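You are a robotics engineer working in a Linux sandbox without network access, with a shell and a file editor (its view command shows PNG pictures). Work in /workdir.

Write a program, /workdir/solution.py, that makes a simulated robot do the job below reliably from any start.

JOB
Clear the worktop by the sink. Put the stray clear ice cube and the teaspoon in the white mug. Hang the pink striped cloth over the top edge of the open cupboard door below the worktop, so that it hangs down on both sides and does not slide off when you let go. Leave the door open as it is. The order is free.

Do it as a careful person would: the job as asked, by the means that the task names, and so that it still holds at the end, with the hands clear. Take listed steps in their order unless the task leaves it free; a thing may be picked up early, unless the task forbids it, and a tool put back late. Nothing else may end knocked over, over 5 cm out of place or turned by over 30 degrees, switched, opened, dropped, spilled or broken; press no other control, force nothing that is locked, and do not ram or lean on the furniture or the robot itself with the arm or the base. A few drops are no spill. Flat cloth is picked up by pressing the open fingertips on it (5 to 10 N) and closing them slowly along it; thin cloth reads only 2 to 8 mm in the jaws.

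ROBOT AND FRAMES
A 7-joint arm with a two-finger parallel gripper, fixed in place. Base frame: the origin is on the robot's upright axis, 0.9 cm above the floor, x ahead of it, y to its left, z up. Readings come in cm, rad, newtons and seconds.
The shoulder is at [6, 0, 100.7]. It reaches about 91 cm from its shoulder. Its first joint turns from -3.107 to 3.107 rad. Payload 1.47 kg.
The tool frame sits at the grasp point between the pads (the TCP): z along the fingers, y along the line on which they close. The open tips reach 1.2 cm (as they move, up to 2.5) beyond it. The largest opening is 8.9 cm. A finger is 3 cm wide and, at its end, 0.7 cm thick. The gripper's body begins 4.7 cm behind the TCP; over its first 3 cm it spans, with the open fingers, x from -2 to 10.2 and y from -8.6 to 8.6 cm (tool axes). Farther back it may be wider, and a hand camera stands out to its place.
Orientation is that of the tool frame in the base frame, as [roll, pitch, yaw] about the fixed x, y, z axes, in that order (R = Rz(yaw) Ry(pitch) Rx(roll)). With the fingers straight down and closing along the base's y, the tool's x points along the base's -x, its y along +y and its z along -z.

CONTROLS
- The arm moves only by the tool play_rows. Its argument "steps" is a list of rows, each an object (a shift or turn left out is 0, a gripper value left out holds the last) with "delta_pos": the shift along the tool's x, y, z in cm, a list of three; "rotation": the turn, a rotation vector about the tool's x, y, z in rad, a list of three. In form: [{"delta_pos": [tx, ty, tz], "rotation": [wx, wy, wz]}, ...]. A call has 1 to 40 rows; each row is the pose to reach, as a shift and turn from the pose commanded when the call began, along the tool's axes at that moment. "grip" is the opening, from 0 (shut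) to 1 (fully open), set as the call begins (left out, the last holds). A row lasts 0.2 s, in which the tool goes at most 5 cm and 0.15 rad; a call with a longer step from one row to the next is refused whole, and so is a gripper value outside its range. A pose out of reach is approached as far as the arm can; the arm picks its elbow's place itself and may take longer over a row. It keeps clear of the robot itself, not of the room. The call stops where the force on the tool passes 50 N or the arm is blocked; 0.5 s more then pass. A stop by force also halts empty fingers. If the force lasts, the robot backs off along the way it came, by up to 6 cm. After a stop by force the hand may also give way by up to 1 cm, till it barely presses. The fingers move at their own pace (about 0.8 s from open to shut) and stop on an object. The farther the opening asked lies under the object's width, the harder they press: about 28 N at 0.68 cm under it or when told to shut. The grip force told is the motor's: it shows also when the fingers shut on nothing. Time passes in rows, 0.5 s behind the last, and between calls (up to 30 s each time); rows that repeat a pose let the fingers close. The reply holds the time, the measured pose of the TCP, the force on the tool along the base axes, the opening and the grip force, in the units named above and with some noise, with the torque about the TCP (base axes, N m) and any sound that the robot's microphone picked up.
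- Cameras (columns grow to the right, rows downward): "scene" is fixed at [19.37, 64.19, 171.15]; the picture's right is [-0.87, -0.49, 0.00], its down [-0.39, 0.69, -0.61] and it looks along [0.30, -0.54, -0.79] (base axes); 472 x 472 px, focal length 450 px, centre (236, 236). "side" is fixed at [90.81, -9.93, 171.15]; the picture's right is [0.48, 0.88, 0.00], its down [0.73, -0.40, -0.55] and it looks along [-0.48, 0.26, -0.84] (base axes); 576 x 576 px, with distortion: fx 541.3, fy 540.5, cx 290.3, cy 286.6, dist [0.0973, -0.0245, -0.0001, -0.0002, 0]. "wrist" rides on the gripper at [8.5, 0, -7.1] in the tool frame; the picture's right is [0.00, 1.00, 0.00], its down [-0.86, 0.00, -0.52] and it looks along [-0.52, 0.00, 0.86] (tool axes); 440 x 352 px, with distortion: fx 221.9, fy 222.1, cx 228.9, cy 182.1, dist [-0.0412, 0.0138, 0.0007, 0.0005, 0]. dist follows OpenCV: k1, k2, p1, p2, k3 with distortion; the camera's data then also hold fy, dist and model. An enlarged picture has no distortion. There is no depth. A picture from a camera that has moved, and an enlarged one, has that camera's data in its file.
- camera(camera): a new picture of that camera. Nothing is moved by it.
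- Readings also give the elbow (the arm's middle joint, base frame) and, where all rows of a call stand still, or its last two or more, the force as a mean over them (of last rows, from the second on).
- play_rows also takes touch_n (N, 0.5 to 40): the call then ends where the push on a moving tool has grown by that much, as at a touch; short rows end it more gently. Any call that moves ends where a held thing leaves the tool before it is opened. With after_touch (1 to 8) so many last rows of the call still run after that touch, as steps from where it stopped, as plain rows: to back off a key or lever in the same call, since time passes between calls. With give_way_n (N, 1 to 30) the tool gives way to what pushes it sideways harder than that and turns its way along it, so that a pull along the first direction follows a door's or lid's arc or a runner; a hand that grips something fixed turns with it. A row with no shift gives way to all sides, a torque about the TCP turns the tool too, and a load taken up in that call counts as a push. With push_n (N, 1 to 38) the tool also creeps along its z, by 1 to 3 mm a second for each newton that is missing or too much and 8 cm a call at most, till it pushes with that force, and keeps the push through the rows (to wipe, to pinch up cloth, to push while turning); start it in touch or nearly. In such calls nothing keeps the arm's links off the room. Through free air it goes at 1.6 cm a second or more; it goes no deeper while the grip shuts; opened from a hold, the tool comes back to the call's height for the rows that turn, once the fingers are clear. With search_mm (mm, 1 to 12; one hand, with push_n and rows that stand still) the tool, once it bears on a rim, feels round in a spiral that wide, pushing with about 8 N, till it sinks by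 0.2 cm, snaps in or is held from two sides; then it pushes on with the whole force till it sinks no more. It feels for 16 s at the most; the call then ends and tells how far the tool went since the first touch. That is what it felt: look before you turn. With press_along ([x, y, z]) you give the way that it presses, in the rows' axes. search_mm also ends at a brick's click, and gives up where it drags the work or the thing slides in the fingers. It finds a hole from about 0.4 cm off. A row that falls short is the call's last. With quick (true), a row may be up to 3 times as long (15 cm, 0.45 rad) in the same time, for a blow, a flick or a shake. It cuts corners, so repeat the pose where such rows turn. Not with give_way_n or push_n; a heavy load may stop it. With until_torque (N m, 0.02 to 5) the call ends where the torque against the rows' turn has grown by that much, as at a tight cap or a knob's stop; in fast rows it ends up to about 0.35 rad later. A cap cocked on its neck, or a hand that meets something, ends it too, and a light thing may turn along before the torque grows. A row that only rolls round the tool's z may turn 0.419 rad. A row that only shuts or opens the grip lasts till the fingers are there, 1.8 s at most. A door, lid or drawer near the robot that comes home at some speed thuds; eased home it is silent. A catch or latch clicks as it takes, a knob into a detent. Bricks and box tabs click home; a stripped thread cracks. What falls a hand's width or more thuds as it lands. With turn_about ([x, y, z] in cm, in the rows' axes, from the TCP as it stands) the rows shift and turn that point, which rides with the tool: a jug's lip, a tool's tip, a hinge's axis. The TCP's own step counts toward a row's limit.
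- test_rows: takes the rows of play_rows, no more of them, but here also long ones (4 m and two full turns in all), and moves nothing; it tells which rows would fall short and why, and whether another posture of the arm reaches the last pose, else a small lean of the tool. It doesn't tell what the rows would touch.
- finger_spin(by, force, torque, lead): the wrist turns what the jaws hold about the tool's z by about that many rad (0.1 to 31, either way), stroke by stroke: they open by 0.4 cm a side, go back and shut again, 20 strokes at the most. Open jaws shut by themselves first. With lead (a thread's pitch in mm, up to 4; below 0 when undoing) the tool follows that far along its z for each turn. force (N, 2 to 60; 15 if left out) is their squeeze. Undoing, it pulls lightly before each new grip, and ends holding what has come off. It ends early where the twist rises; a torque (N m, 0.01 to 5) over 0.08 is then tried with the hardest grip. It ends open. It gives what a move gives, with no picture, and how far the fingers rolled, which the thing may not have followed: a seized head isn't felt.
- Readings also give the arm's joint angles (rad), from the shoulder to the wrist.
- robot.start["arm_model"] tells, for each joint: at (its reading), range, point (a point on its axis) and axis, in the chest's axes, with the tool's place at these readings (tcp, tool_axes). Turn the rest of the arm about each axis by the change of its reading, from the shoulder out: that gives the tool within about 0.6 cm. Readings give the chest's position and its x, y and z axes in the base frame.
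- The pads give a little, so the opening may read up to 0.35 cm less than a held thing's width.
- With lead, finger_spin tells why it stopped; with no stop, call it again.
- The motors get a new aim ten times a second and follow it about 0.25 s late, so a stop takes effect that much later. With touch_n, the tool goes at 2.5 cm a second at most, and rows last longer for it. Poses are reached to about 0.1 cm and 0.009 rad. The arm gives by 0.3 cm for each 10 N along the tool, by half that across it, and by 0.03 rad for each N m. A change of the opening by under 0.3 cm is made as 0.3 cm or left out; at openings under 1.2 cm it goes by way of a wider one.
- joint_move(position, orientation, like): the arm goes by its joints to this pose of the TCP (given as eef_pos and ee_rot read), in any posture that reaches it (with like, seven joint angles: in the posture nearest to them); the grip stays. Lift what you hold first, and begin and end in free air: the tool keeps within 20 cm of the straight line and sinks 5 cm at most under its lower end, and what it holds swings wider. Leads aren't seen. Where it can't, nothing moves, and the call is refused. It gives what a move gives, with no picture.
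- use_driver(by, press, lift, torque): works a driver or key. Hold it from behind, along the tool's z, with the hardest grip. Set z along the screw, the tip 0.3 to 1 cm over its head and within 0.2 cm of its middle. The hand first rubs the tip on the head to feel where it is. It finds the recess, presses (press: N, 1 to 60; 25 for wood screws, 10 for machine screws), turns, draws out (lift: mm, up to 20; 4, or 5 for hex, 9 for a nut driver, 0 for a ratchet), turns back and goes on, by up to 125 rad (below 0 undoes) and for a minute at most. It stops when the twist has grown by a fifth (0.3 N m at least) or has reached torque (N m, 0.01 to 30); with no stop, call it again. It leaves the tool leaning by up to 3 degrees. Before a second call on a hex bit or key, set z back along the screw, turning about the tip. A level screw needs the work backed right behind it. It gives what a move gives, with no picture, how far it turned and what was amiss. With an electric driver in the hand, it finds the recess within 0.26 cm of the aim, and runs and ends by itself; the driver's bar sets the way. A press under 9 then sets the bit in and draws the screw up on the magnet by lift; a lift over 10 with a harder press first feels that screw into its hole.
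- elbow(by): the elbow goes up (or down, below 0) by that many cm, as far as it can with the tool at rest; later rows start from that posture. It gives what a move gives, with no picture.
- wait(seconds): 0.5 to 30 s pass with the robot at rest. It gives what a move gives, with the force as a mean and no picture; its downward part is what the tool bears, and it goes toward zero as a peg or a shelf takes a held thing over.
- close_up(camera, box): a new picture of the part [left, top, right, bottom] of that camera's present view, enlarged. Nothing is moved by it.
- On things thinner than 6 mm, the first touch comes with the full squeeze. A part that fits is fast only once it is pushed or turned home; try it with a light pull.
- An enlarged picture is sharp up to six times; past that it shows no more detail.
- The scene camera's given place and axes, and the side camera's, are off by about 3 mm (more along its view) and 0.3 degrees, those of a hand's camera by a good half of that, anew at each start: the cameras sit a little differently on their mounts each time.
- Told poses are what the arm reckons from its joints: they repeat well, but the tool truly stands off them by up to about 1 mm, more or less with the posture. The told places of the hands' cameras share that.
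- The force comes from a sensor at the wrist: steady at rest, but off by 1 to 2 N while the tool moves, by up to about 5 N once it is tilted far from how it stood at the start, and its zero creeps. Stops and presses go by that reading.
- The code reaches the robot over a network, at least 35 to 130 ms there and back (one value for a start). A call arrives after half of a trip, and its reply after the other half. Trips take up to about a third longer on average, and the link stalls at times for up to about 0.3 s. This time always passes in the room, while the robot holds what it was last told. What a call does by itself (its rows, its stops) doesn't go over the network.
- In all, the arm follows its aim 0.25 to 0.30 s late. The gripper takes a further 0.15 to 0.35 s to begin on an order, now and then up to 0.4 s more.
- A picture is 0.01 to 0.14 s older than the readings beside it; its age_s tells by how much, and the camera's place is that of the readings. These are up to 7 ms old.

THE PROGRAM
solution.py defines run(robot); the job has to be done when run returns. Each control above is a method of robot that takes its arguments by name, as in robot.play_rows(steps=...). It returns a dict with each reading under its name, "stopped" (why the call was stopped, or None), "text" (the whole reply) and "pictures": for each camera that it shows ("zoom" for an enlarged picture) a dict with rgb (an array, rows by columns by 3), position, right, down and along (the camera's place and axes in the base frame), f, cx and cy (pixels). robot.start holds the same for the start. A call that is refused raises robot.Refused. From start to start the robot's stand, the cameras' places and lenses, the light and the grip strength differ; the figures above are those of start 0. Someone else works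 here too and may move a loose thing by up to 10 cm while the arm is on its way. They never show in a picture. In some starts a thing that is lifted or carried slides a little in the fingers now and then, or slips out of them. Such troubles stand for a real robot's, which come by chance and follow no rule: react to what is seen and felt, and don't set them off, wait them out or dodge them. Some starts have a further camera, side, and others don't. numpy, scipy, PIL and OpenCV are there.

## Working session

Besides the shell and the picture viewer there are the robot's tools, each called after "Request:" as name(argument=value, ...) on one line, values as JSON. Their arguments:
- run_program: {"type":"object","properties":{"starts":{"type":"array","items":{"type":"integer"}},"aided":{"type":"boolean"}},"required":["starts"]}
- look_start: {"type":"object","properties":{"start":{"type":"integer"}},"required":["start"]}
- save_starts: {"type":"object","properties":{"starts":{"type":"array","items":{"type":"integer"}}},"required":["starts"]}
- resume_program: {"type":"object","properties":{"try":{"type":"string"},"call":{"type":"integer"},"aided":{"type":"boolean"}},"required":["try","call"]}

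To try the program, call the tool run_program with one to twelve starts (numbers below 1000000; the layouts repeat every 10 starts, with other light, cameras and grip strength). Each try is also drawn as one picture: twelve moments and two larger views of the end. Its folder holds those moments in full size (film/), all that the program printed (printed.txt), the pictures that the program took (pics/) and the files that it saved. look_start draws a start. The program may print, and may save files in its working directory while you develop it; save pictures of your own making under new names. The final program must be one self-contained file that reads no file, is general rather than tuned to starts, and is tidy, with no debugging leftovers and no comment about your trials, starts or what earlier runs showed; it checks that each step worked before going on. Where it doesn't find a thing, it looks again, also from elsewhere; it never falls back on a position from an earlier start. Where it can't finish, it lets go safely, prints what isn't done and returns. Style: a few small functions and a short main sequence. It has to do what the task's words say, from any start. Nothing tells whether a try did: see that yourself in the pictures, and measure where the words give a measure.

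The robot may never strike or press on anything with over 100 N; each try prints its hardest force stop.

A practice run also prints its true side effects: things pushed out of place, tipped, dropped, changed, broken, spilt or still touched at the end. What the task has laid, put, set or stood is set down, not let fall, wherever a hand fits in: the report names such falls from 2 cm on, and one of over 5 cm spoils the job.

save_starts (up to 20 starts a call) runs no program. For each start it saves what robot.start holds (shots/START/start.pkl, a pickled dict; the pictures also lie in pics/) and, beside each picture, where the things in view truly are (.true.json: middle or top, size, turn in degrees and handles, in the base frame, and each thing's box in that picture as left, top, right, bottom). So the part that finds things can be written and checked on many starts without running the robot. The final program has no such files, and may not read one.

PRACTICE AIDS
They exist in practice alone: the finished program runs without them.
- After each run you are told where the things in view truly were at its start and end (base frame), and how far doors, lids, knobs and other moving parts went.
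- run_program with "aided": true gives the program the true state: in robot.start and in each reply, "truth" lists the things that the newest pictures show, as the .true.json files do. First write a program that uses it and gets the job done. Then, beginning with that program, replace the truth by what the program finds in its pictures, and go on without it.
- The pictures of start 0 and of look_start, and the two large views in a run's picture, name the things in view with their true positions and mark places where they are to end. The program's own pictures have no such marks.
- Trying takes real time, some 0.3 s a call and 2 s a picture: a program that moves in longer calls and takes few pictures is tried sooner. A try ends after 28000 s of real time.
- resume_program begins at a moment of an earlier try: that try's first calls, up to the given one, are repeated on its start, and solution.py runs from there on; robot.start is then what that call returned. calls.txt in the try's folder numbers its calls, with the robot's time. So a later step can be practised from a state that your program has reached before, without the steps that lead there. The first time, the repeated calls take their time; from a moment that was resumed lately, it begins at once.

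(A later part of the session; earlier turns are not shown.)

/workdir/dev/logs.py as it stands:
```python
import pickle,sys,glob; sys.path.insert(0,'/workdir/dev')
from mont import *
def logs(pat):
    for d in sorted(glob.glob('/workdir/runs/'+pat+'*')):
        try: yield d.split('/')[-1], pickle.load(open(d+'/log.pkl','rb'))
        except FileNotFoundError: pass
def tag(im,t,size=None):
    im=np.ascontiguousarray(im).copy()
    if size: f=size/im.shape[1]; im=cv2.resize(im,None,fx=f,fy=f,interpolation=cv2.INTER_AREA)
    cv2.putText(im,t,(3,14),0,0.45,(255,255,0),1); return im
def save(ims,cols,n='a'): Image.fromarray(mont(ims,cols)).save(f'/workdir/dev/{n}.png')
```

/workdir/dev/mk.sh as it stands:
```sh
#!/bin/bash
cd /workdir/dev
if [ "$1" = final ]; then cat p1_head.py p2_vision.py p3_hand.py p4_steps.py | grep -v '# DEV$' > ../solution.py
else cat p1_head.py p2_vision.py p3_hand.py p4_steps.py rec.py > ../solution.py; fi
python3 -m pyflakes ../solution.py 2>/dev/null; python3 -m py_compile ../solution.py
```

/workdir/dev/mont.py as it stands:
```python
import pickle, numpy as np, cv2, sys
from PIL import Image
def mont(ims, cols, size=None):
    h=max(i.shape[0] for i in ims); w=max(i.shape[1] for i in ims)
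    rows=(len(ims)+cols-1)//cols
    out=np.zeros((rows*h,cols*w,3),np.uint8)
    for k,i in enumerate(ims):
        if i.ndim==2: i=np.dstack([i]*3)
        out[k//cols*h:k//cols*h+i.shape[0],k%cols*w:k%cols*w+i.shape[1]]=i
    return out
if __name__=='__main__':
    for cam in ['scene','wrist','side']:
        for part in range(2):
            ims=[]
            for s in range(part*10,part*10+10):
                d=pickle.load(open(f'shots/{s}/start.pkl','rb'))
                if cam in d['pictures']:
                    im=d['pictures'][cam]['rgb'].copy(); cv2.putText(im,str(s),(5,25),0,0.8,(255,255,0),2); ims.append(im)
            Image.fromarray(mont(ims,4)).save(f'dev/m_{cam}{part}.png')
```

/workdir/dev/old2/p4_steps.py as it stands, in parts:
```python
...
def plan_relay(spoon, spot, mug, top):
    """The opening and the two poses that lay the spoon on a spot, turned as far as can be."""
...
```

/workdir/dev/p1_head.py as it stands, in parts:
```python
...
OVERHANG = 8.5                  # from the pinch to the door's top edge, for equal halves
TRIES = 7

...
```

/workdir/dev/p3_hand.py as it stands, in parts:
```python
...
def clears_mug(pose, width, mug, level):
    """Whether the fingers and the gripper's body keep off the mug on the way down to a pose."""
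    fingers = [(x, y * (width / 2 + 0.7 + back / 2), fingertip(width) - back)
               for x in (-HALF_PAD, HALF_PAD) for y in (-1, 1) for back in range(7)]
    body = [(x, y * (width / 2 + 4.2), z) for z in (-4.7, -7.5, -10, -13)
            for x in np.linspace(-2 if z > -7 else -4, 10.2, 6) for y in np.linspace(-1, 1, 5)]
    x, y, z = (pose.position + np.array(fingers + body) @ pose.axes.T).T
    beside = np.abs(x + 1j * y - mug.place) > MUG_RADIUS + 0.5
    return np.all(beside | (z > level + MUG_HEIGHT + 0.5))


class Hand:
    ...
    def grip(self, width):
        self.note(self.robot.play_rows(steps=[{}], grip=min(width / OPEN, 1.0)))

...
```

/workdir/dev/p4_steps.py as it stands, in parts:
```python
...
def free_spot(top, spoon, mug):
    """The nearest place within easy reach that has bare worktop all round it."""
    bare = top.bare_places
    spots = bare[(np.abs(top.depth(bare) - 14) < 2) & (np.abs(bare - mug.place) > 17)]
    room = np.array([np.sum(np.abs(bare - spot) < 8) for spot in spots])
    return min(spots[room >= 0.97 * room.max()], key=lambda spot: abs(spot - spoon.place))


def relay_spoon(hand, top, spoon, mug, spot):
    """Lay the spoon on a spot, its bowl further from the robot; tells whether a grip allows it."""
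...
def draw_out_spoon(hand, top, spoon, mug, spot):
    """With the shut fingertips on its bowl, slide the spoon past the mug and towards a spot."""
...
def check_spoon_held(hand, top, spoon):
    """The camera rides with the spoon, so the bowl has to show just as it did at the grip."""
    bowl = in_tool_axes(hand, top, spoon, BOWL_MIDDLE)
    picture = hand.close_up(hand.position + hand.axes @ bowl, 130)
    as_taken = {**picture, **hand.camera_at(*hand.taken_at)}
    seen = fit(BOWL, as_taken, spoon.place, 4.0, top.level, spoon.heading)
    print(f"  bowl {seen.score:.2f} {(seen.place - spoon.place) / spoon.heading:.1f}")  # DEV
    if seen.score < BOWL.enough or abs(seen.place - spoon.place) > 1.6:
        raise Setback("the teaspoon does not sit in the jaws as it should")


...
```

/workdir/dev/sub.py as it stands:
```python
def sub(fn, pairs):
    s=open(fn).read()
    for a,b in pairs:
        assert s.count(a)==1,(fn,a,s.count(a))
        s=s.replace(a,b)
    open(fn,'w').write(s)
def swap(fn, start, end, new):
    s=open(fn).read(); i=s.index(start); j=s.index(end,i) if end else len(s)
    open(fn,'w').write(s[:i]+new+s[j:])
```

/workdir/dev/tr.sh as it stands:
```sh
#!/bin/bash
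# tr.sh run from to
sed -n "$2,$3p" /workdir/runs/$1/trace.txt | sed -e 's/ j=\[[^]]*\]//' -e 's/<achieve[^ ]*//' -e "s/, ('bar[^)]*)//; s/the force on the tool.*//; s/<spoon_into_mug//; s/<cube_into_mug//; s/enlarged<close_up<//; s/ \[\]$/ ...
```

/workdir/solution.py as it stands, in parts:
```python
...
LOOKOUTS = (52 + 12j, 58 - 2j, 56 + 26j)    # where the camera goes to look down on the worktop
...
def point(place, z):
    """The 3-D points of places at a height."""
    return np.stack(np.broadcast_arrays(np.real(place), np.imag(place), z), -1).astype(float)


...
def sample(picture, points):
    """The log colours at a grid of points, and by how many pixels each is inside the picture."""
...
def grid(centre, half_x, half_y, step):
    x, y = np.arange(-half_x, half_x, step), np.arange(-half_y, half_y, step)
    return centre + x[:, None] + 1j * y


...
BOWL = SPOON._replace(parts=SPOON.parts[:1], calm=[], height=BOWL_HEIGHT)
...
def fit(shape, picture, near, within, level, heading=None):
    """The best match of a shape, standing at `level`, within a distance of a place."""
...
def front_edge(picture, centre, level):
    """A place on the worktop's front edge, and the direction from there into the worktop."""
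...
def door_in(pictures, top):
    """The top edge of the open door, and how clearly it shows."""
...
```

```bash
cd /workdir/dev; python3 held.py | awk '{print $6}' | sort -n | head -8 | tr '\n' ' '; cat cover2.py; python3 - <<'E'
from sub import *
sub('p3_hand.py',[("body = [(x, y * (width / 2 + 4.2), z) for z in (-4.7, -7.5, -10, -13)","body = [(x, y * (5.8 + 0.31 * width), z) for z in (-4.7, -7.5, -10, -13)")])
sub('p1_head.py',[("TRIES = 7","TRIES = 10")])
sub('p4_steps.py',[('''so the bowl has to show just as it did at the grip."""''','''so the bowl has to show much as it did at the grip."""'''),
("    seen = fit(BOWL, as_taken, spoon.place, 4.0, top.level, spoon.heading)\n",
"    seen = max((fit(BOWL, as_taken, spoon.place, 4.0, top.level - sag, spoon.heading)\n                for sag in (0, 1)), key=lambda found: found.score)\n")])
E
./mk.sh final; awk 'length>100' ../solution.py; time python3 cover2.py | tail -20
```

```text
0.28 0.31 0.37 0.38 0.39 0.39 0.40 0.40 import sys; sys.path.insert(0,'/workdir'); sys.path.insert(0,'/workdir/dev')
from solution import *
import collections
rng=np.random.default_rng(0)
class T(Worktop):
    def __init__(s): pass
cnt=collections.Counter()
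L=[(62.7+32.6j,-4,90.2),(57.6+35.2j,-1,91.6),(57.7+37.9j,3,91),(58.6+28.3j,-5,91.4),(63.8+30.7j,-5,91.2),(54.1+37.2j,4,91)]
for k in range(900):
    m,yaw,lv=L[k%6]; top=T(); top.level=lv; w=top.inward=turn(yaw); top.edge=m-w*15.5
    c=m+w*(10-17.8j); s=m+w*(-2-17.8j); d=rng.uniform(3,10)*turn(rng.uniform(0,360)); which=k//6%3
    hc=hs=w; t=turn(rng.uniform(-30,30))
    if which==0: m+=d
    elif which==1: c+=d; hc=hc*t
    else: s+=d; hs=hs*t
    if min(top.depth(np.array([m-4*w,c,s-7*hs])))<0: continue
    pl=(m+w*grid(5-20j,22,32,1)).ravel(); top.bare_places=pl[(top.depth(pl)>0)&(np.abs(pl-m)>5)]
    mug=Found(m,1,1); cnt['n',which]+=1
    ok=False
    for heading,tilt in product(hc*turn(90*np.arange(4)),np.radians([12, 20, 30, 0, -12, -24, 45])):
        ahead = CUBE_SIZE / 2 * np.tan(tilt) - HALF_PAD * np.sign(tilt) / np.cos(tilt)
        ok=ok or usable(on_worktop(c + ahead * heading, top.level, heading, tilt, CUBE_GAP),CUBE_GAP,mug,top)
    if not ok: cnt['cube grasp',which]+=1
    if not in_reach(cube_over(m,top)): cnt['cube over',which]+=1
    sp=Found(s,hs,1); pose=slanted_grasp(sp,mug,top)
    if not pose:
        cnt['relay',which]+=1
        try: plan_relay(sp,free_spot(top,sp,mug),mug,top)
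        except Setback: cnt['no relay',which]+=1
    else:
        class H: taken_at=pose
        tip=in_tool_axes(H,top,sp,SPOON_TIP); tilt=np.arccos(-pose.axes[2,2])-SPOON_SLOPE
        side = 1 if (sp.heading / outward(m)).imag > 0 else -1
        if not in_reach(spoon_over(m,top,tip,tilt,side)): cnt['spoon over',which]+=1
        if not in_reach(spoon_over(s+3*hs,top,tip,tilt,side)): cnt['spoon turn',which]+=1
print(sorted(cnt.items()))Traceback (most recent call last):
  File "/workdir/dev/cover2.py", line 28, in <module>
    try: plan_relay(sp,free_spot(top,sp,mug),mug,top)
         ^^^^^^^^^^
NameError: name 'plan_relay' is not defined

real	0m0.482s
user	0m0.642s
sys	0m0.032s
```

```bash
cd /workdir/dev; cat cover.py | head -50
```

```text
import sys; sys.path.insert(0,'/workdir'); sys.path.insert(0,'/workdir/dev')
from solution import *
import collections
rng=np.random.default_rng(0)
class T(Worktop):
    def __init__(s): pass
import solution
S={}
solution.touch_down=lambda h,t,p,w:S.update(here=p)
solution.set_down=lambda h,p:S.update(there=p)
solution.feel_down=lambda *a:0
class H:
    position=np.zeros(3); axes=np.eye(3); hold=lambda:0; move=lambda *a,**k:0
cnt=collections.Counter(); bad=[]
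for k in range(600):
    m,yaw=[(62.7+32.6j,-4),(57.6+35.2j,-1),(57.7+37.9j,3),(58.6+28.3j,-5),(63.8+30.7j,-5),(54.1+37.2j,4)][k%6]
    top=T(); top.level=91; top.inward=turn(yaw); top.edge=m-top.inward*15.5
    pl=(m+top.inward*grid(5-20j,22,32,1)).ravel(); top.bare_places=pl[(top.depth(pl)>0)&(np.abs(pl-m)>5)]
    mug=Found(m,1,1)
    while 1:
        p=m+top.inward*complex(rng.uniform(-11,17),rng.uniform(-30,8)); h=turn(rng.uniform(0,360))
        if np.abs(p+h*np.linspace(-6.85,6.85,15)-m).min()>4.5 and abs(p+4.6*h-m)>5.4: break
    sp=Found(p,h,1); n=0; first=None
    try:
        while not slanted_grasp(sp,mug,top):
            spot=free_spot(top,sp,mug); n+=1; top.leads={}
            if relay_spoon(H,top,sp,mug,spot):
                hb=unit(flat(S['there'].axes[:,0])); ha=unit(flat(S['here'].axes[:,0])); sp=Found(spot,sp.heading*hb/ha,1); first=(first or '')+'r'
            else:
                draw_out_spoon(H,top,sp,mug,spot); sp=Found(top.leads[SPOON.name][0],sp.heading,1); first=(first or '')+'d'
            if n>5: raise Setback('loop')
        cnt[n,first]+=1
    except Setback as e:
        cnt[str(e)]+=1; bad.append((n,round(float(abs(p-m)),1),round(float(abs(p-6))),int(np.angle(h/outward(p),deg=True))))
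print(sorted(cnt.items(),key=str)); print(bad)

bad=[]
for k in range(600):
    m,yaw=[(62.7+32.6j,-4),(57.6+35.2j,-1),(57.7+37.9j,3),(58.6+28.3j,-5),(63.8+30.7j,-5),(54.1+37.2j,4)][k%6]
    mug=Found(m,1,1)
    while 1:
        p=m+turn(yaw)*complex(rng.uniform(-11,17),rng.uniform(-30,8)); h=turn(rng.uniform(0,90))
        if abs(p-m)>5.6: break
    ok=False
    for heading,tilt in product(h*turn(90*np.arange(4)),np.radians([12, 20, 30, 0, -12, -24, 45])):
        ahead = CUBE_SIZE / 2 * np.tan(tilt) - HALF_PAD * np.sign(tilt) / np.cos(tilt)
        ok=ok or usable(on_worktop(p + ahead * heading, top.level, heading, tilt, CUBE_GAP),CUBE_GAP,mug,top)
    if not ok: bad.append((round(float(abs(p-m)),1),round(float(abs(p-6)))))
print('cube',len(bad))
```

```bash
cd /workdir/dev; python3 - <<'E'
from sub import *
sub('cover2.py',[("""        try: plan_relay(sp,free_spot(top,sp,mug),mug,top)
        except Setback: cnt['no relay',which]+=1""","""        try:
            top.leads={}
            if not relay_spoon(HH,top,sp,mug,free_spot(top,sp,mug)):
                cnt['draw',which]+=1; draw_out_spoon(HH,top,sp,mug,free_spot(top,sp,mug))
        except Setback: cnt['no relay',which]+=1"""),
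("cnt=collections.Counter()","""import solution
solution.touch_down=solution.set_down=solution.feel_down=lambda *a:0
class HH:
    position=np.zeros(3); axes=np.eye(3); hold=lambda:0; move=lambda *a,**k:0
cnt=collections.Counter()""")])
E
python3 cover2.py; python3 cover.py
```

```text
[(('draw', 0), 3), (('draw', 2), 3), (('n', 0), 300), (('n', 1), 300), (('n', 2), 267), (('relay', 0), 3), (('relay', 2), 6), (('spoon over', 0), 27)]
[('the hand has no room at the teaspoon', 29), ((0, None), 206), ((1, 'd'), 27), ((1, 'r'), 184), ((2, 'dd'), 7), ((2, 'dr'), 52), ((2, 'rr'), 61), ((3, 'ddr'), 11), ((3, 'drr'), 14), ((4, 'dddr'), 3), ((4, 'ddrr'), 6)]
[(1, 12.5, 77, 61), (1, 8.3, 71, 35), (1, 11.5, 77, 19), (1, 12.9, 74, 111), (1, 9.2, 73, -149), (1, 14.7, 80, 68), (1, 6.2, 64, 20), (1, 5.8, 67, 36), (1, 5.1, 65, 84), (1, 13.6, 75, 152), (1, 7.9, 70, -92), (1, 14.3, 76, 167), (1, 11.3, 72, -146), (1, 11.0, 75, -125), (1, 8.5, 68, -108), (1, 13.2, 71, 103), (1, 13.8, 79, 147), (1, 7.1, 72, -72), (1, 5.7, 67, 30), (1, 7.3, 70, 165), (1, 15.4, 80, 114), (1, 12.2, 78, -83), (1, 16.4, 81, 124), (1, 15.5, 80, 136), (1, 11.8, 77, -10), (1, 14.0, 78, 140), (1, 14.2, 78, 105), (1, 9.2, 71, 131), (1, 11.6, 77, 171)]
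cube 98
```

```bash
cd /workdir; dev/mk.sh; grep -c truth solution.py
```

```text
3
```

Request:
run_program(starts=[100,101,102,103,104,105,106,107,108,109], aided=false)

```text
start 100: the program ran to its end; ended at 177 s after 94 calls; force stops 0; side effects: none; picture: runs/016_start100/film.png
truly, at the start (base frame, cm): ice cube middle [71.4, 14.1, 91.4], turned -4.0 degrees; mug middle [62.7, 32.6, 94.9], turned 86.0 degrees; teaspoon middle [59.4, 15.0, 90.8], turned -4.0 degrees; bar cloth middle [72.5, -10.1, 90.2], its own corners [[58.2, 6.9, 90.4], [55.7, -23.3, 90.3], [85.9, -26.4, 90.3], [88.4, 3.8, 90.2]], 100% lying open
truly, at the end (base frame, cm): ice cube middle [63.4, 31.1, 92.1], turned 29.0 degrees; mug middle [62.6, 32.5, 94.9], turned 87.0 degrees; teaspoon middle [62.3, 32.2, 96.8], turned -119.0 degrees; bar cloth middle [27.8, 37.7, 66.9], its own corners [[39.7, 32.3, 71.8], [18.6, 41.4, 59.4], [16.9, 39.6, 57.6], [27.9, 33.5, 55.6]], 20% lying open
truly, parts that move: right sink unit sink cupboard door turns from 0 (shut) to 94 (open) degrees: 80.5 at the start, 80.5 to 80.5 on the way, 80.5 at the end
  hover 0.41 0.11
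  inside True 1.4 score 0.31 off 0.3
  in mug: mug 0.70 cube 0.68 handle 0.04
  in mug: mug 0.71 cube 0.66 handle 0.06
  bowl 0.38 -0.0+0.3j
  hover 0.43 0.72
  inside True 4.3 score 0.29 off 1.6
  in mug: mug 0.68 cube 0.50 handle 0.60
  door 0.89 drop 17.2 length 37.75
  cloth area 907 shown 556 differs 0.0
  hanging 24.0 24.0
All three steps are done.

start 101: the program ran to its end; ended at 188 s after 94 calls; force stops 0; side effects: none; picture: runs/016_start101/film.png
truly, at the start (base frame, cm): ice cube middle [67.4, 17.3, 92.8], turned -1.0 degrees; mug middle [57.6, 35.2, 96.3], turned 89.0 degrees; teaspoon middle [55.4, 17.4, 92.3], turned -1.0 degrees; bar cloth middle [70.1, -6.8, 91.6], its own corners [[54.7, 9.2, 91.8], [54.2, -21.1, 91.7], [84.5, -22.2, 91.7], [85.1, 8.1, 91.6]], 100% lying open
truly, at the end (base frame, cm): ice cube middle [58.0, 33.8, 93.5], turned 32.0 degrees; mug middle [57.3, 35.0, 96.3], turned 89.0 degrees; teaspoon middle [57.0, 34.5, 98.1], turned -121.0 degrees; bar cloth middle [24.0, 35.1, 68.5], its own corners [[35.8, 36.1, 63.8], [11.8, 37.6, 68.5], [22.0, 31.5, 57.7], [24.6, 26.2, 60.3]], 19% lying open
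truly, parts that move: right sink unit sink cupboard door turns from 0 (shut) to 94 (open) degrees: 86.6 at the start, 86.6 to 86.6 on the way, 86.6 at the end
  hover 0.42 0.07
  inside True 1.5 score 0.32 off 0.2
  in mug: mug 0.66 cube 0.64 handle 0.05
  in mug: mug 0.67 cube 0.62 handle 0.06
  bowl 0.48 0.1+0.1j
  hover 0.45 0.53
  inside True 4.3 score 0.34 off 1.2
  in mug: mug 0.63 cube 0.51 handle 0.85
  door 0.94 drop 17.5 length 38.5
  cloth area 902 shown 546 differs 0.0
  hanging 24.0 24.0
All three steps are done.

start 102: the program ran to its end; ended at 213 s after 108 calls; force stops 0; side effects: none; picture: runs/016_start102/film.png
truly, at the start (base frame, cm): ice cube middle [71.5, 11.2, 92.2], turned -4.0 degrees; mug middle [62.7, 29.6, 95.6], turned 86.0 degrees; teaspoon middle [59.5, 12.0, 91.6], turned -4.0 degrees; bar cloth middle [72.9, -13.0, 91.0], its own corners [[58.4, 3.8, 91.1], [56.2, -26.4, 91.0], [86.5, -29.1, 91.0], [88.6, 1.1, 91.0]], 100% lying open
truly, at the end (base frame, cm): ice cube middle [64.2, 27.9, 92.9], turned -1.0 degrees; mug middle [62.6, 29.3, 95.6], turned 88.0 degrees; teaspoon middle [62.9, 28.3, 97.4], turned -108.0 degrees; bar cloth middle [31.4, 32.0, 66.9], its own corners [[45.1, 31.2, 58.1], [33.3, 32.9, 59.4], [27.3, 31.5, 59.8], [42.0, 28.7, 60.1]], 14% lying open
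truly, parts that move: right sink unit sink cupboard door turns from 0 (shut) to 94 (open) degrees: 85.1 at the start, 85.1 to 85.1 on the way, 85.1 at the end
  hover 0.34 0.16
  inside True 1.3 score 0.28 off 0.3
  in mug: mug 0.62 cube 0.69 handle 0.06
  in mug: mug 0.62 cube 0.71 handle 0.05
Setback: the jaws are empty
  in mug: mug 0.64 cube 0.69 handle 0.05
  in mug: mug 0.63 cube 0.66 handle 0.04
  bowl 0.62 0.3-0.2j
  hover 0.34 0.38
  inside True 4.7 score 0.39 off 0.6
  in mug: mug 0.60 cube 0.54 handle 0.60
  door 0.88 drop 17.5 length 38.25
  cloth area 893 shown 537 differs 0.0
  hanging 24.0 24.0
All three steps are done.

start 103: the program ran to its end; ended at 176 s after 94 calls; force stops 0; side effects: none; picture: runs/016_start103/film.png
truly, at the start (base frame, cm): ice cube middle [68.5, 20.6, 92.3], turned 3.0 degrees; mug middle [57.7, 37.9, 95.7], turned 93.0 degrees; teaspoon middle [56.5, 20.1, 91.7], turned 3.0 degrees; bar cloth middle [72.5, -3.3, 91.1], its own corners [[56.2, 11.8, 91.2], [57.4, -18.5, 91.1], [87.8, -17.9, 91.2], [86.6, 12.4, 91.1]], 100% lying open
truly, at the end (base frame, cm): ice cube middle [58.5, 36.3, 93.0], turned 37.0 degrees; mug middle [57.6, 37.8, 95.7], turned 93.0 degrees; teaspoon middle [57.3, 37.2, 97.5], turned -113.0 degrees; bar cloth middle [25.3, 38.6, 66.9], its own corners [[41.3, 37.9, 59.2], [13.4, 41.3, 57.8], [16.7, 38.4, 61.3], [38.2, 35.4, 59.3]], 17% lying open
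truly, parts that move: right sink unit sink cupboard door turns from 0 (shut) to 94 (open) degrees: 81.2 at the start, 81.2 to 81.2 on the way, 81.2 at the end
  hover 0.41 0.14
  inside True 1.4 score 0.31 off 0.3
  in mug: mug 0.71 cube 0.56 handle 0.06
  in mug: mug 0.70 cube 0.55 handle 0.05
  bowl 0.47 0.0+0.0j
  hover 0.45 0.61
  inside True 4.4 score 0.32 off 1.1
  in mug: mug 0.65 cube 0.45 handle 0.73
  door 0.78 drop 17.5 length 36.25
  cloth area 907 shown 551 differs 0.0
  hanging 24.0 24.0
All three steps are done.

start 104: the program ran to its end; ended at 179 s after 94 calls; force stops 0; side effects: none; picture: runs/016_start104/film.png
truly, at the start (base frame, cm): ice cube middle [67.1, 9.7, 92.7], turned -5.0 degrees; mug middle [58.6, 28.3, 96.1], turned 85.0 degrees; teaspoon middle [55.2, 10.7, 92.1], turned -5.0 degrees; bar cloth middle [68.0, -14.6, 91.4], its own corners [[53.8, 2.5, 91.6], [51.1, -27.6, 91.5], [81.3, -30.9, 91.5], [84.0, -0.8, 91.4]], 100% lying open
truly, at the end (base frame, cm): ice cube middle [59.4, 27.5, 93.4], turned 33.0 degrees; mug middle [58.5, 28.5, 96.1], turned 86.0 degrees; teaspoon middle [58.8, 28.0, 98.0], turned -124.0 degrees; bar cloth middle [25.0, 29.6, 67.1], its own corners [[40.2, 29.6, 58.7], [10.4, 32.0, 59.7], [11.2, 29.2, 59.8], [40.0, 26.5, 60.8]], 17% lying open
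truly, parts that move: top sink unit drawer slides from 0 (shut) to 475 (open) mm: 0 at the start, 0 to 0 on the way, 0 at the end; second sink unit drawer slides from 0 (shut) to 475 (open) mm: 0 at the start, 0 to 0 on the way, 0 at the end; right sink unit sink cupboard door turns from 0 (shut) to 94 (open) degrees: 90 at the start, 89.9 to 90 on the way, 89.9 at the end
  hover 0.37 0.11
  inside True 1.3 score 0.26 off 0.2
  in mug: mug 0.58 cube 0.74 handle 0.05
  in mug: mug 0.60 cube 0.73 handle 0.05
  bowl 0.61 0.7+0.5j
  hover 0.34 0.85
  inside True 4.4 score 0.26 off 0.6
  in mug: mug 0.54 cube 0.54 handle 0.70
  door 0.94 drop 17.5 length 39.0
  cloth area 870 shown 538 differs 0.0
  hanging 17.25 22.5
All three steps are done.

start 105: the program ran to its end; ended at 191 s after 94 calls; force stops 0; side effects: none; picture: runs/016_start105/film.png
truly, at the start (base frame, cm): ice cube middle [68.9, 18.3, 91.8], turned 5.0 degrees; mug middle [57.4, 35.1, 95.3], turned 95.0 degrees; teaspoon middle [57.0, 17.2, 91.2], turned 5.0 degrees; bar cloth middle [73.9, -5.5, 90.6], its own corners [[57.1, 9.0, 90.8], [59.5, -21.2, 90.7], [89.8, -19.3, 90.7], [87.4, 10.8, 90.6]], 100% lying open
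truly, at the end (base frame, cm): ice cube middle [59.2, 34.0, 92.5], turned 27.0 degrees; mug middle [57.4, 35.0, 95.3], turned 95.0 degrees; teaspoon middle [57.5, 35.0, 97.4], turned -114.0 degrees; bar cloth middle [23.3, 32.0, 66.4], its own corners [[22.9, 33.0, 55.5], [10.5, 32.1, 57.8], [12.9, 29.8, 60.0], [23.4, 30.7, 62.3]], 16% lying open
truly, parts that move: right sink unit sink cupboard door turns from 0 (shut) to 94 (open) degrees: 87.6 at the start, 87.6 to 87.6 on the way, 87.6 at the end
  hover 0.37 0.11
  inside True 1.4 score 0.28 off 0.2
  in mug: mug 0.58 cube 0.67 handle 0.06
  in mug: mug 0.58 cube 0.70 handle 0.05
  bowl 0.57 -0.1+0.3j
  hover 0.38 0.25
  inside True 4.8 score 0.42 off 0.5
  in mug: mug 0.56 cube 0.61 handle 0.36
  door 0.92 drop 17.8 length 38.75
  cloth area 897 shown 535 differs 0.0
  hanging 24.0 24.0
All three steps are done.

start 106: the program ran to its end; ended at 183 s after 94 calls; force stops 0; side effects: none; picture: runs/016_start106/film.png
truly, at the start (base frame, cm): ice cube middle [72.1, 12.0, 92.4], turned -5.0 degrees; mug middle [63.8, 30.7, 95.9], turned 85.0 degrees; teaspoon middle [60.1, 13.1, 91.9], turned -5.0 degrees; bar cloth middle [72.8, -12.2, 91.2], its own corners [[58.7, 5.0, 91.4], [55.8, -25.1, 91.3], [85.9, -28.7, 91.3], [88.9, 1.4, 91.2]], 100% lying open
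truly, at the end (base frame, cm): ice cube middle [64.2, 29.7, 93.1], turned 27.0 degrees; mug middle [63.6, 30.7, 95.9], turned 84.0 degrees; teaspoon middle [63.2, 30.6, 97.8], turned -125.0 degrees; bar cloth middle [28.4, 31.5, 68.2], its own corners [[41.6, 31.9, 70.4], [15.7, 33.1, 60.7], [19.4, 30.9, 58.6], [29.9, 25.7, 59.9]], 19% lying open
truly, parts that move: top sink unit drawer slides from 0 (shut) to 475 (open) mm: 0 at the start, 0 to 0 on the way, 0 at the end; right sink unit sink cupboard door turns from 0 (shut) to 94 (open) degrees: 92.3 at the start, 92.3 to 92.3 on the way, 92.3 at the end
  hover 0.31 0.46
  inside True 1.4 score 0.25 off 0.3
  in mug: mug 0.56 cube 0.73 handle 0.05
  in mug: mug 0.55 cube 0.73 handle 0.05
  bowl 0.56 0.0+0.3j
  hover 0.31 0.50
  inside True 4.4 score 0.30 off 0.4
  in mug: mug 0.50 cube 0.49 handle 0.37
  door 0.87 drop 18.0 length 39.25
  cloth area 876 shown 542 differs 0.0
  hanging 24.0 24.0
All three steps are done.

start 107: the program ran to its end; ended at 181 s after 94 calls; force stops 0; side effects: none; picture: runs/016_start107/film.png
truly, at the start (base frame, cm): ice cube middle [65.9, 15.9, 91.4], turned 0.0 degrees; mug middle [55.9, 33.7, 94.9], turned 90.0 degrees; teaspoon middle [53.9, 15.9, 90.9], turned 0.0 degrees; bar cloth middle [68.9, -8.2, 90.2], its own corners [[53.3, 7.6, 90.4], [53.2, -22.6, 90.3], [83.6, -23.4, 90.3], [83.7, 6.9, 90.2]], 100% lying open
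truly, at the end (base frame, cm): ice cube middle [56.1, 32.3, 92.1], turned 32.0 degrees; mug middle [55.4, 33.5, 94.9], turned 89.0 degrees; teaspoon middle [55.3, 33.1, 96.7], turned -129.0 degrees; bar cloth middle [23.0, 32.9, 66.5], its own corners [[36.5, 33.7, 57.5], [7.3, 34.7, 63.8], [17.5, 23.3, 59.3], [36.6, 30.8, 59.6]], 21% lying open
truly, parts that move: right sink unit sink cupboard door turns from 0 (shut) to 94 (open) degrees: 87.5 at the start, 87.5 to 87.5 on the way, 87.5 at the end
  hover 0.39 0.07
  inside True 1.4 score 0.29 off 0.3
  in mug: mug 0.64 cube 0.69 handle 0.05
  in mug: mug 0.66 cube 0.66 handle 0.05
  bowl 0.53 -0.0+0.1j
  hover 0.43 0.74
  inside True 4.3 score 0.40 off 1.4
  in mug: mug 0.62 cube 0.47 handle 0.45
  door 0.83 drop 18.2 length 39.0
  cloth area 890 shown 554 differs 0.0
  hanging 21.75 24.0
All three steps are done.

start 108: the program ran to its end; ended at 186 s after 94 calls; force stops 0; side effects: none; picture: runs/016_start108/film.png
truly, at the start (base frame, cm): ice cube middle [65.3, 20.1, 92.3], turned 4.0 degrees; mug middle [54.1, 37.2, 95.7], turned 94.0 degrees; teaspoon middle [53.3, 19.3, 91.7], turned 4.0 degrees; bar cloth middle [69.8, -3.7, 91.0], its own corners [[53.2, 11.0, 91.2], [55.0, -19.2, 91.1], [85.4, -17.9, 91.1], [83.6, 12.3, 91.0]], 100% lying open
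truly, at the end (base frame, cm): ice cube middle [54.6, 36.0, 93.0], turned 35.0 degrees; mug middle [53.8, 37.1, 95.7], turned 92.0 degrees; teaspoon middle [53.8, 36.6, 97.5], turned -122.0 degrees; bar cloth middle [22.7, 33.6, 66.8], its own corners [[36.2, 37.4, 56.4], [18.9, 34.1, 56.9], [18.3, 31.9, 61.8], [36.4, 32.1, 62.2]], 21% lying open
truly, parts that move: right sink unit sink cupboard door turns from 0 (shut) to 94 (open) degrees: 87.7 at the start, 87.7 to 90.8 on the way, 90.8 at the end
  hover 0.38 0.14
  inside True 1.5 score 0.28 off 0.2
  in mug: mug 0.64 cube 0.76 handle 0.07
  in mug: mug 0.64 cube 0.74 handle 0.05
  bowl 0.59 -0.1+0.1j
  hover 0.36 0.52
  inside True 4.4 score 0.44 off 0.7
  in mug: mug 0.60 cube 0.41 handle 0.64
  door 0.85 drop 19.8 length 37.75
  cloth area 896 shown 545 differs 0.0
  hanging 22.75 24.0
All three steps are done.

start 109: the program ran to its end; ended at 208 s after 110 calls; force stops 0; side effects: none; picture: runs/016_start109/film.png
truly, at the start (base frame, cm): ice cube middle [70.0, 11.4, 91.6], turned -7.0 degrees; mug middle [62.2, 30.2, 95.1], turned 83.0 degrees; teaspoon middle [58.1, 12.8, 91.0], turned -7.0 degrees; bar cloth middle [69.9, -12.9, 90.4], its own corners [[56.4, 4.7, 90.6], [52.5, -25.3, 90.4], [82.6, -29.8, 90.5], [86.5, 0.2, 90.4]], 100% lying open
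truly, at the end (base frame, cm): ice cube middle [62.7, 28.3, 92.3], turned 27.0 degrees; mug middle [62.2, 30.0, 95.1], turned 84.0 degrees; teaspoon middle [61.6, 29.5, 96.9], turned -121.0 degrees; bar cloth middle [29.1, 36.9, 66.5], its own corners [[40.9, 34.8, 60.5], [19.3, 41.4, 60.0], [22.1, 37.6, 57.8], [33.8, 31.7, 57.3]], 18% lying open
truly, parts that move: top sink unit drawer slides from 0 (shut) to 475 (open) mm: 0 at the start, 0 to 0 on the way, 0 at the end; second sink unit drawer slides from 0 (shut) to 475 (open) mm: 0 at the start, 0 to 0 on the way, 0 at the end; right sink unit sink cupboard door turns from 0 (shut) to 94 (open) degrees: 79.9 at the start, 79.9 to 79.9 on the way, 79.9 at the end
  hover 0.44 0.15
  inside True 1.4 score 0.31 off 0.2
  in mug: mug 0.62 cube 0.69 handle 0.08
  in mug: mug 0.63 cube 0.69 handle 0.08
Setback: the jaws are empty
  in mug: mug 0.63 cube 0.72 handle 0.06
  in mug: mug 0.61 cube 0.74 handle 0.06
  bowl 0.65 -0.2-0.2j
  hover 0.39 0.70
  inside True 4.5 score 0.39 off 1.1
  in mug: mug 0.58 cube 0.54 handle 0.86
  door 0.91 drop 17.8 length 38.5
  cloth area 884 shown 538 differs 0.0
  hanging 24.0 24.0
All three steps are done.
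```

View /workdir/runs/016_start108/film.png

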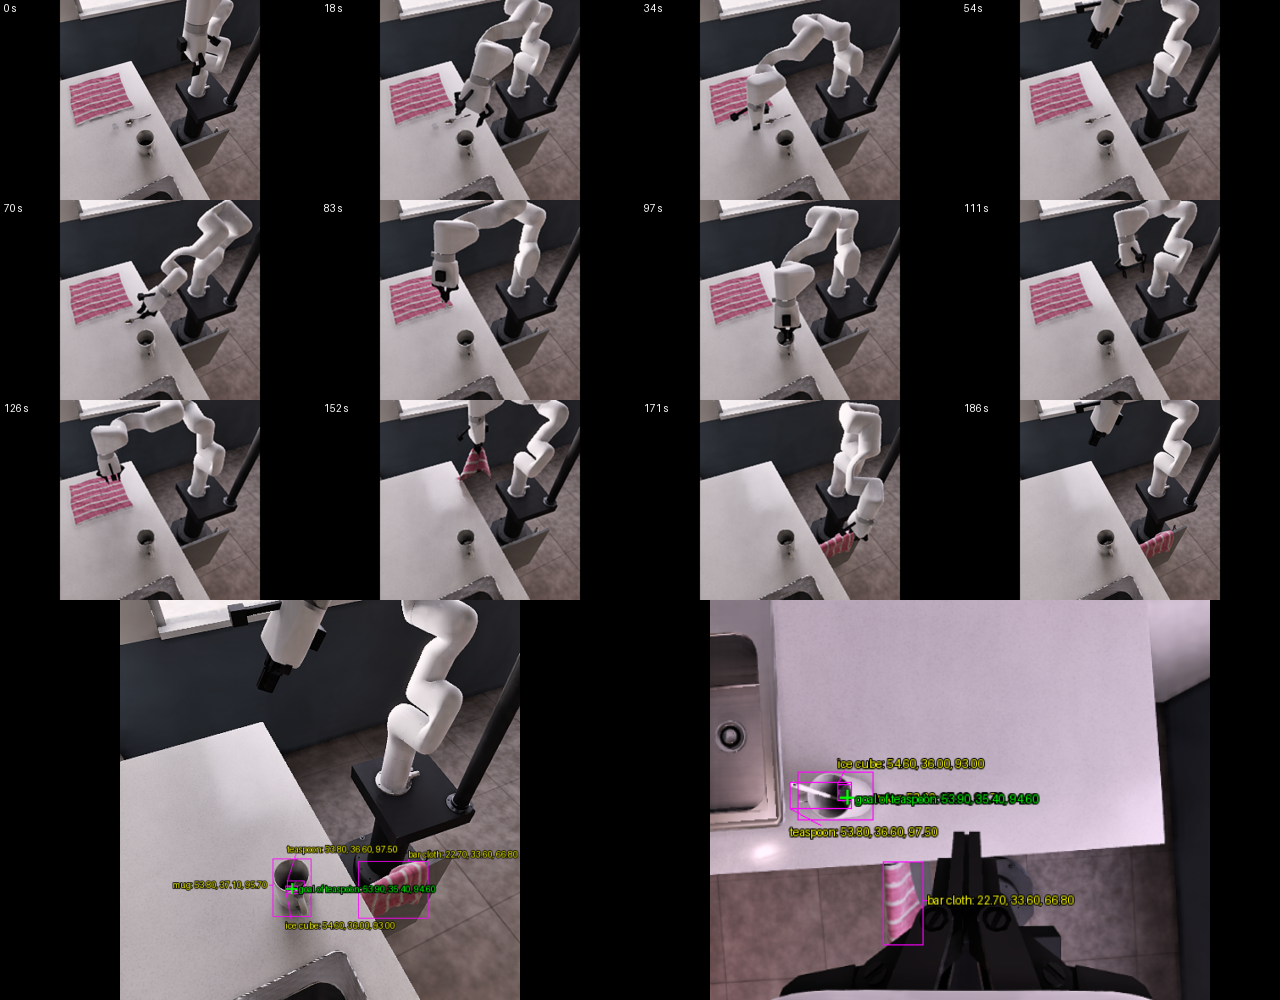

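```bash
cd /workdir; dev/tr.sh 016_start108 56 94 200; cd dev; python3 -c "
from logs import *
ims=[]
for s in ('108','103','107','104'):
  for n,L in logs('016_start'+s):
    ims+=[tag(e['pic']['rgb'],f'{s} {i} '+e['who'][:22],440) for i,e in enumerate(L) if 'find_door' in e['who']]
save(ims,3)
"
```

```text
pic 19 look_closely<find<look_into_mug
110.8 move<find_door<cloth_over_door {'grip': 1} p=[30.94, 10.95, 108.57] r=[-3.14, -0.542, 1.644] w=8.9 F=[-0.2, -0.2, 0.0] 
pic 20 picture<find_door<cloth_over_door
111.9 move<rise<find_door<cloth_over_door {} p=[30.95, 10.97, 109.96] r=[-3.14, -0.541, 1.644] w=8.9 F=[-0.1, -0.2, -0.1] 
114.6 move<find_door<cloth_over_door {'grip': 1} p=[29.82, 26.61, 109.76] r=[3.138, -0.298, 1.644] w=8.9 F=[-0.4, -0.5, -0.2] 
pic 21 picture<find_door<cloth_over_door
116.7 move<find_door<cloth_over_door {'grip': 1} p=[28.66, 44.18, 111.92] r=[3.141, -0.002, 1.64] w=8.9 F=[-0.1, -0.2, 0.1] 
pic 22 picture<find_door<cloth_over_door
121.1 move<look_out<find_cloth<take_cloth<cloth_over_door {'grip': 1} p=[48.43, 12.03, 131.69] r=[3.136, -0.538, 0.002] w=8.9 F=[-0.1, -0.2, 0.1] 
pic 23 picture<look_out<find_cloth<take_cloth<cloth_over_door
125.8 move<take_cloth<cloth_over_door {'grip': 0.59} p=[59.7, -4.39, 101.15] r=[3.14, -0.005, 1.611] w=5.28 F=[-0.2, -0.4, 0.1] 
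128.6 move<take_cloth<cloth_over_door {'touch_n': 4} p=[59.71, -4.68, 96.17] r=[3.138, 0.005, 1.62] w=5.28 F=[0.0, -0.5, -0.1] 
pic 24 picture<cloth_has_moved<take_cloth<cloth_over_door
134.0 move<take_cloth<cloth_over_door {'touch_n': 4} p=[59.72, -4.69, 93.35] r=[-3.14, -0.005, 1.619] w=5.28 F=[-0.7, -0.3, 1.2] stopped in row 23: 
135.5 take_cloth<cloth_over_door {'grip': (0.59), 'push_n': 7} p=[59.73, -4.68, 93.32] r=[3.14, -0.005, 1.62] w=5.31 F=[-0.9, -0.4, 6.4] 
137.8 take_cloth<cloth_over_door {'grip': (0.44), 'push_n': 7} p=[59.76, -4.71, 93.55] r=[3.136, -0.002, 1.618] w=3.78 F=[-0.3, -0.4, 6.1] 
140.1 take_cloth<cloth_over_door {'grip': (0.29), 'push_n': 7} p=[59.74, -4.69, 93.61] r=[3.14, -0.005, 1.618] w=2.56 F=[-1.5, -0.4, 7.7] 
142.2 take_cloth<cloth_over_door {'grip': (0.14), 'push_n': 7} p=[59.72, -4.68, 93.62] r=[3.135, -0.003, 1.618] w=1.31 F=[-1.0, -0.2, 6.4] 
144.4 take_cloth<cloth_over_door {'grip': (0.0), 'push_n': 7} p=[59.81, -4.66, 93.6] r=[3.133, -0.003, 1.616] w=0.19 F=[0.5, -0.5, 6.7] 
146.1 move<take_cloth<cloth_over_door {} p=[59.69, -4.64, 98.07] r=[-3.142, -0.005, 1.616] w=0.19 F=[0.0, -0.2, -0.2] 
148.4 move<take_cloth<cloth_over_door {} p=[56.09, -4.78, 112.94] r=[-3.142, -0.005, 1.616] w=0.19 F=[0.0, -0.2, -0.4] 
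151.7 move<cloth_over_door {} p=[33.09, -6.41, 112.98] r=[3.138, 0.005, 0.07] w=0.19 F=[0.0, -0.5, 0.2] 
156.8 move<cloth_over_door {} p=[22.43, 21.44, 95.59] r=[3.14, -0.005, 0.073] w=0.19 F=[-0.2, -0.3, 0.0] 
158.5 move<cloth_over_door {} p=[22.09, 24.41, 88.09] r=[-3.136, 0.0, 0.064] w=0.19 F=[-0.2, 0.0, -0.3] 
160.7 move<cloth_over_door {} p=[21.13, 37.57, 88.16] r=[3.141, 0.003, 0.066] w=0.19 F=[0.0, -0.3, 0.0] 
162.4 move<cloth_over_door {} p=[21.05, 37.61, 80.97] r=[3.137, -0.003, 0.075] w=0.19 F=[0.0, -0.2, -0.2] 
163.7 move<cloth_over_door {} p=[21.04, 40.77, 77.86] r=[-3.141, -0.005, 0.068] w=0.19 F=[0.0, -0.4, -0.1] 
165.2 move<cloth_over_door {} p=[20.81, 42.02, 73.69] r=[-3.141, 0.005, 0.071] w=0.19 F=[-0.4, -0.5, -0.1] 
166.6 move<cloth_over_door {} p=[20.87, 40.73, 69.4] r=[3.138, 0.0, 0.073] w=0.19 F=[0.0, -0.3, 0.3] 
167.9 grip<let_go<cloth_over_door {'grip': 0.40} p=[20.88, 40.69, 69.38] r=[3.138, -0.002, 0.073] w=3.58 F=[-0.1, -0.1, 0.1] 
170.9 move<cloth_over_door {} p=[20.98, 40.69, 91.41] r=[3.138, -0.002, 0.071] w=3.58 F=[0.0, 0.0, 0.1] 
173.2 move<rise<withdraw {} p=[20.98, 40.63, 109.91] r=[3.138, -0.002, 0.071] w=3.58 F=[-0.1, -0.6, -0.2] 
175.0 unwind<withdraw {} p=[48.58, 11.89, 131.73] r=[-3.137, -0.537, -0.003] w=3.58 F=[-0.3, -0.2, -0.1] 
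179.7 move<hanging_lengths<cloth_hangs {'grip': 0} p=[20.55, 47.4, 93.28] r=[3.137, -0.009, 0.068] w=0.0 F=[0.0, 0.1, 0.3] 
pic 25 picture<hanging_lengths<cloth_hangs
182.5 move<hanging_lengths<cloth_hangs {'grip': 0} p=[22.51, 19.42, 93.57] r=[3.142, 0.0, 0.07] w=0.0 F=[-0.4, -0.4, -0.2] 
pic 26 picture<hanging_lengths<cloth_hangs
184.7 move<rise<withdraw {} p=[22.56, 19.49, 110.0] r=[3.14, -0.002, 0.07] w=0.0 F=[-0.1, -0.2, 0.1] 
186.4 unwind<withdraw {} p=[48.59, 11.91, 131.59] r=[-3.141, -0.539, -0.002] w=0.0 F=[0.0, -0.3, -0.4] 
```

View /workdir/dev/a.png

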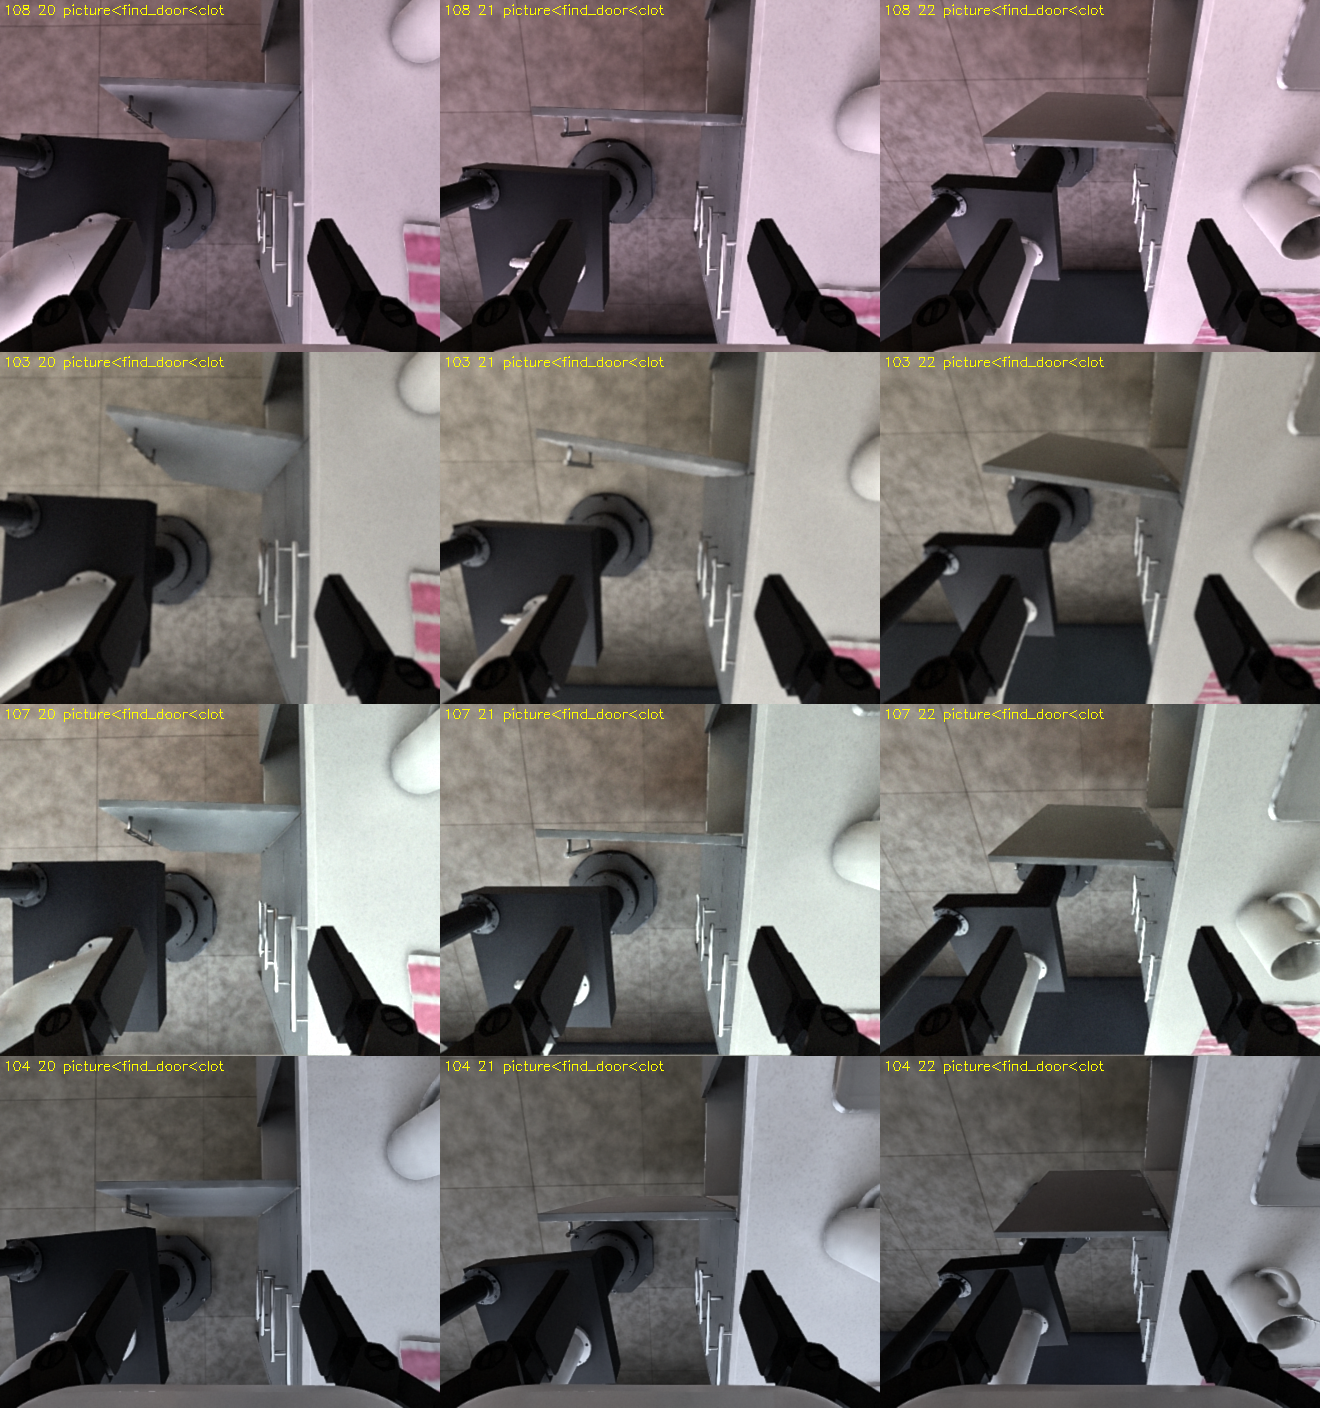

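```bash
cd /workdir/dev; ./mk.sh final; cat > door.py <<'E'
from logs import *
import sys,re; sys.path.insert(0,'/workdir')
import solution as S, numpy as np
from solution import *
class T(Worktop):
    def __init__(s): pass
def cases(pre):
    for n,L in logs(pre):
        D=[e['pic'] for e in L if 'find_door' in e['who']][:3]
        if len(D)<3: continue
        top=T()
        m=[v for k,v in L[-1]['truth'].items() if k=='mug']
        if m: top.level=m[0]['centre'][2]-4.7
        else: top.level=LV[n[-3:]]-4.7
        top.edge,top.inward=front_edge(L[0]['pic'],LOOKOUTS[0]-2,top.level)
        yield n,D,top
LV=dict(zip(map(str,range(100,110)),[94.9,96.3,95.6,95.7,96.1,95.3,95.9,94.9,95.7,95.1]))
if __name__=='__main__':
    C=[c for p in('011','012','013','016') for c in cases(p)]
    pickle.dump([(n,D,vars(t)) for n,D,t in C],open('/tmp/doors.pkl','wb'))
    ims=[]
    for n,D,top in C:
        d,s=door_in(D,top); root=d.middle+d.inward*d.length/2
        print(n,f'{s:.2f} drop {top.level-d.height:.1f} len {d.length} ang {np.angle(d.inward/top.inward,deg=True):.0f}')
        if n[-3:] in('108','103','107','104'):
            for p in D:
                g=d.middle+d.inward*grid(0,15,6,0.07)
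                c=np.exp(sample(p,point(g,top.level-17.6))[0])-20
                ims.append(tag(np.uint8(np.clip(c*1.5,0,255)).transpose(1,0,2),n))
    save(ims,3)
E
python3 door.py
```

```text
011_start40 0.87 drop 17.8 len 38.5 ang -8
011_start41 0.84 drop 17.8 len 38.5 ang -3
011_start42 0.87 drop 17.5 len 37.75 ang -4
011_start43 0.92 drop 17.8 len 38.75 ang -9
011_start45 0.86 drop 17.5 len 38.0 ang -2
011_start47 0.89 drop 17.8 len 39.25 ang -2
012_start50 0.88 drop 17.0 len 37.75 ang -8
012_start51 0.89 drop 17.5 len 38.25 ang -3
012_start52 0.89 drop 17.2 len 38.75 ang -5
012_start54 0.90 drop 17.5 len 38.0 ang 1
012_start55 0.88 drop 17.2 len 38.25 ang -1
012_start56 0.83 drop 18.0 len 38.25 ang 2
012_start57 0.87 drop 17.2 len 38.25 ang -2
013_start50 0.82 drop 17.0 len 37.75 ang -8
013_start51 0.90 drop 17.5 len 38.25 ang -3
013_start52 0.87 drop 17.2 len 39.0 ang -5
013_start53 0.93 drop 17.5 len 37.75 ang -8
013_start54 0.94 drop 17.8 len 38.5 ang -1
013_start55 0.90 drop 17.2 len 38.5 ang -1
013_start56 0.84 drop 18.2 len 38.5 ang 3
013_start58 0.87 drop 17.5 len 37.25 ang -1
016_start100 0.89 drop 17.2 len 37.0 ang -8
016_start101 0.94 drop 17.5 len 38.25 ang -3
016_start102 0.88 drop 17.5 len 38.25 ang -4
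016_start103 0.78 drop 17.5 len 37.75 ang -8
016_start104 0.94 drop 17.5 len 39.0 ang 0
016_start105 0.94 drop 17.8 len 38.75 ang -2
016_start106 0.87 drop 18.0 len 39.25 ang 2
016_start107 0.84 drop 18.2 len 39.0 ang -2
016_start108 0.85 drop 19.8 len 40.0 ang -1
016_start109 0.88 drop 17.8 len 38.5 ang -9
```

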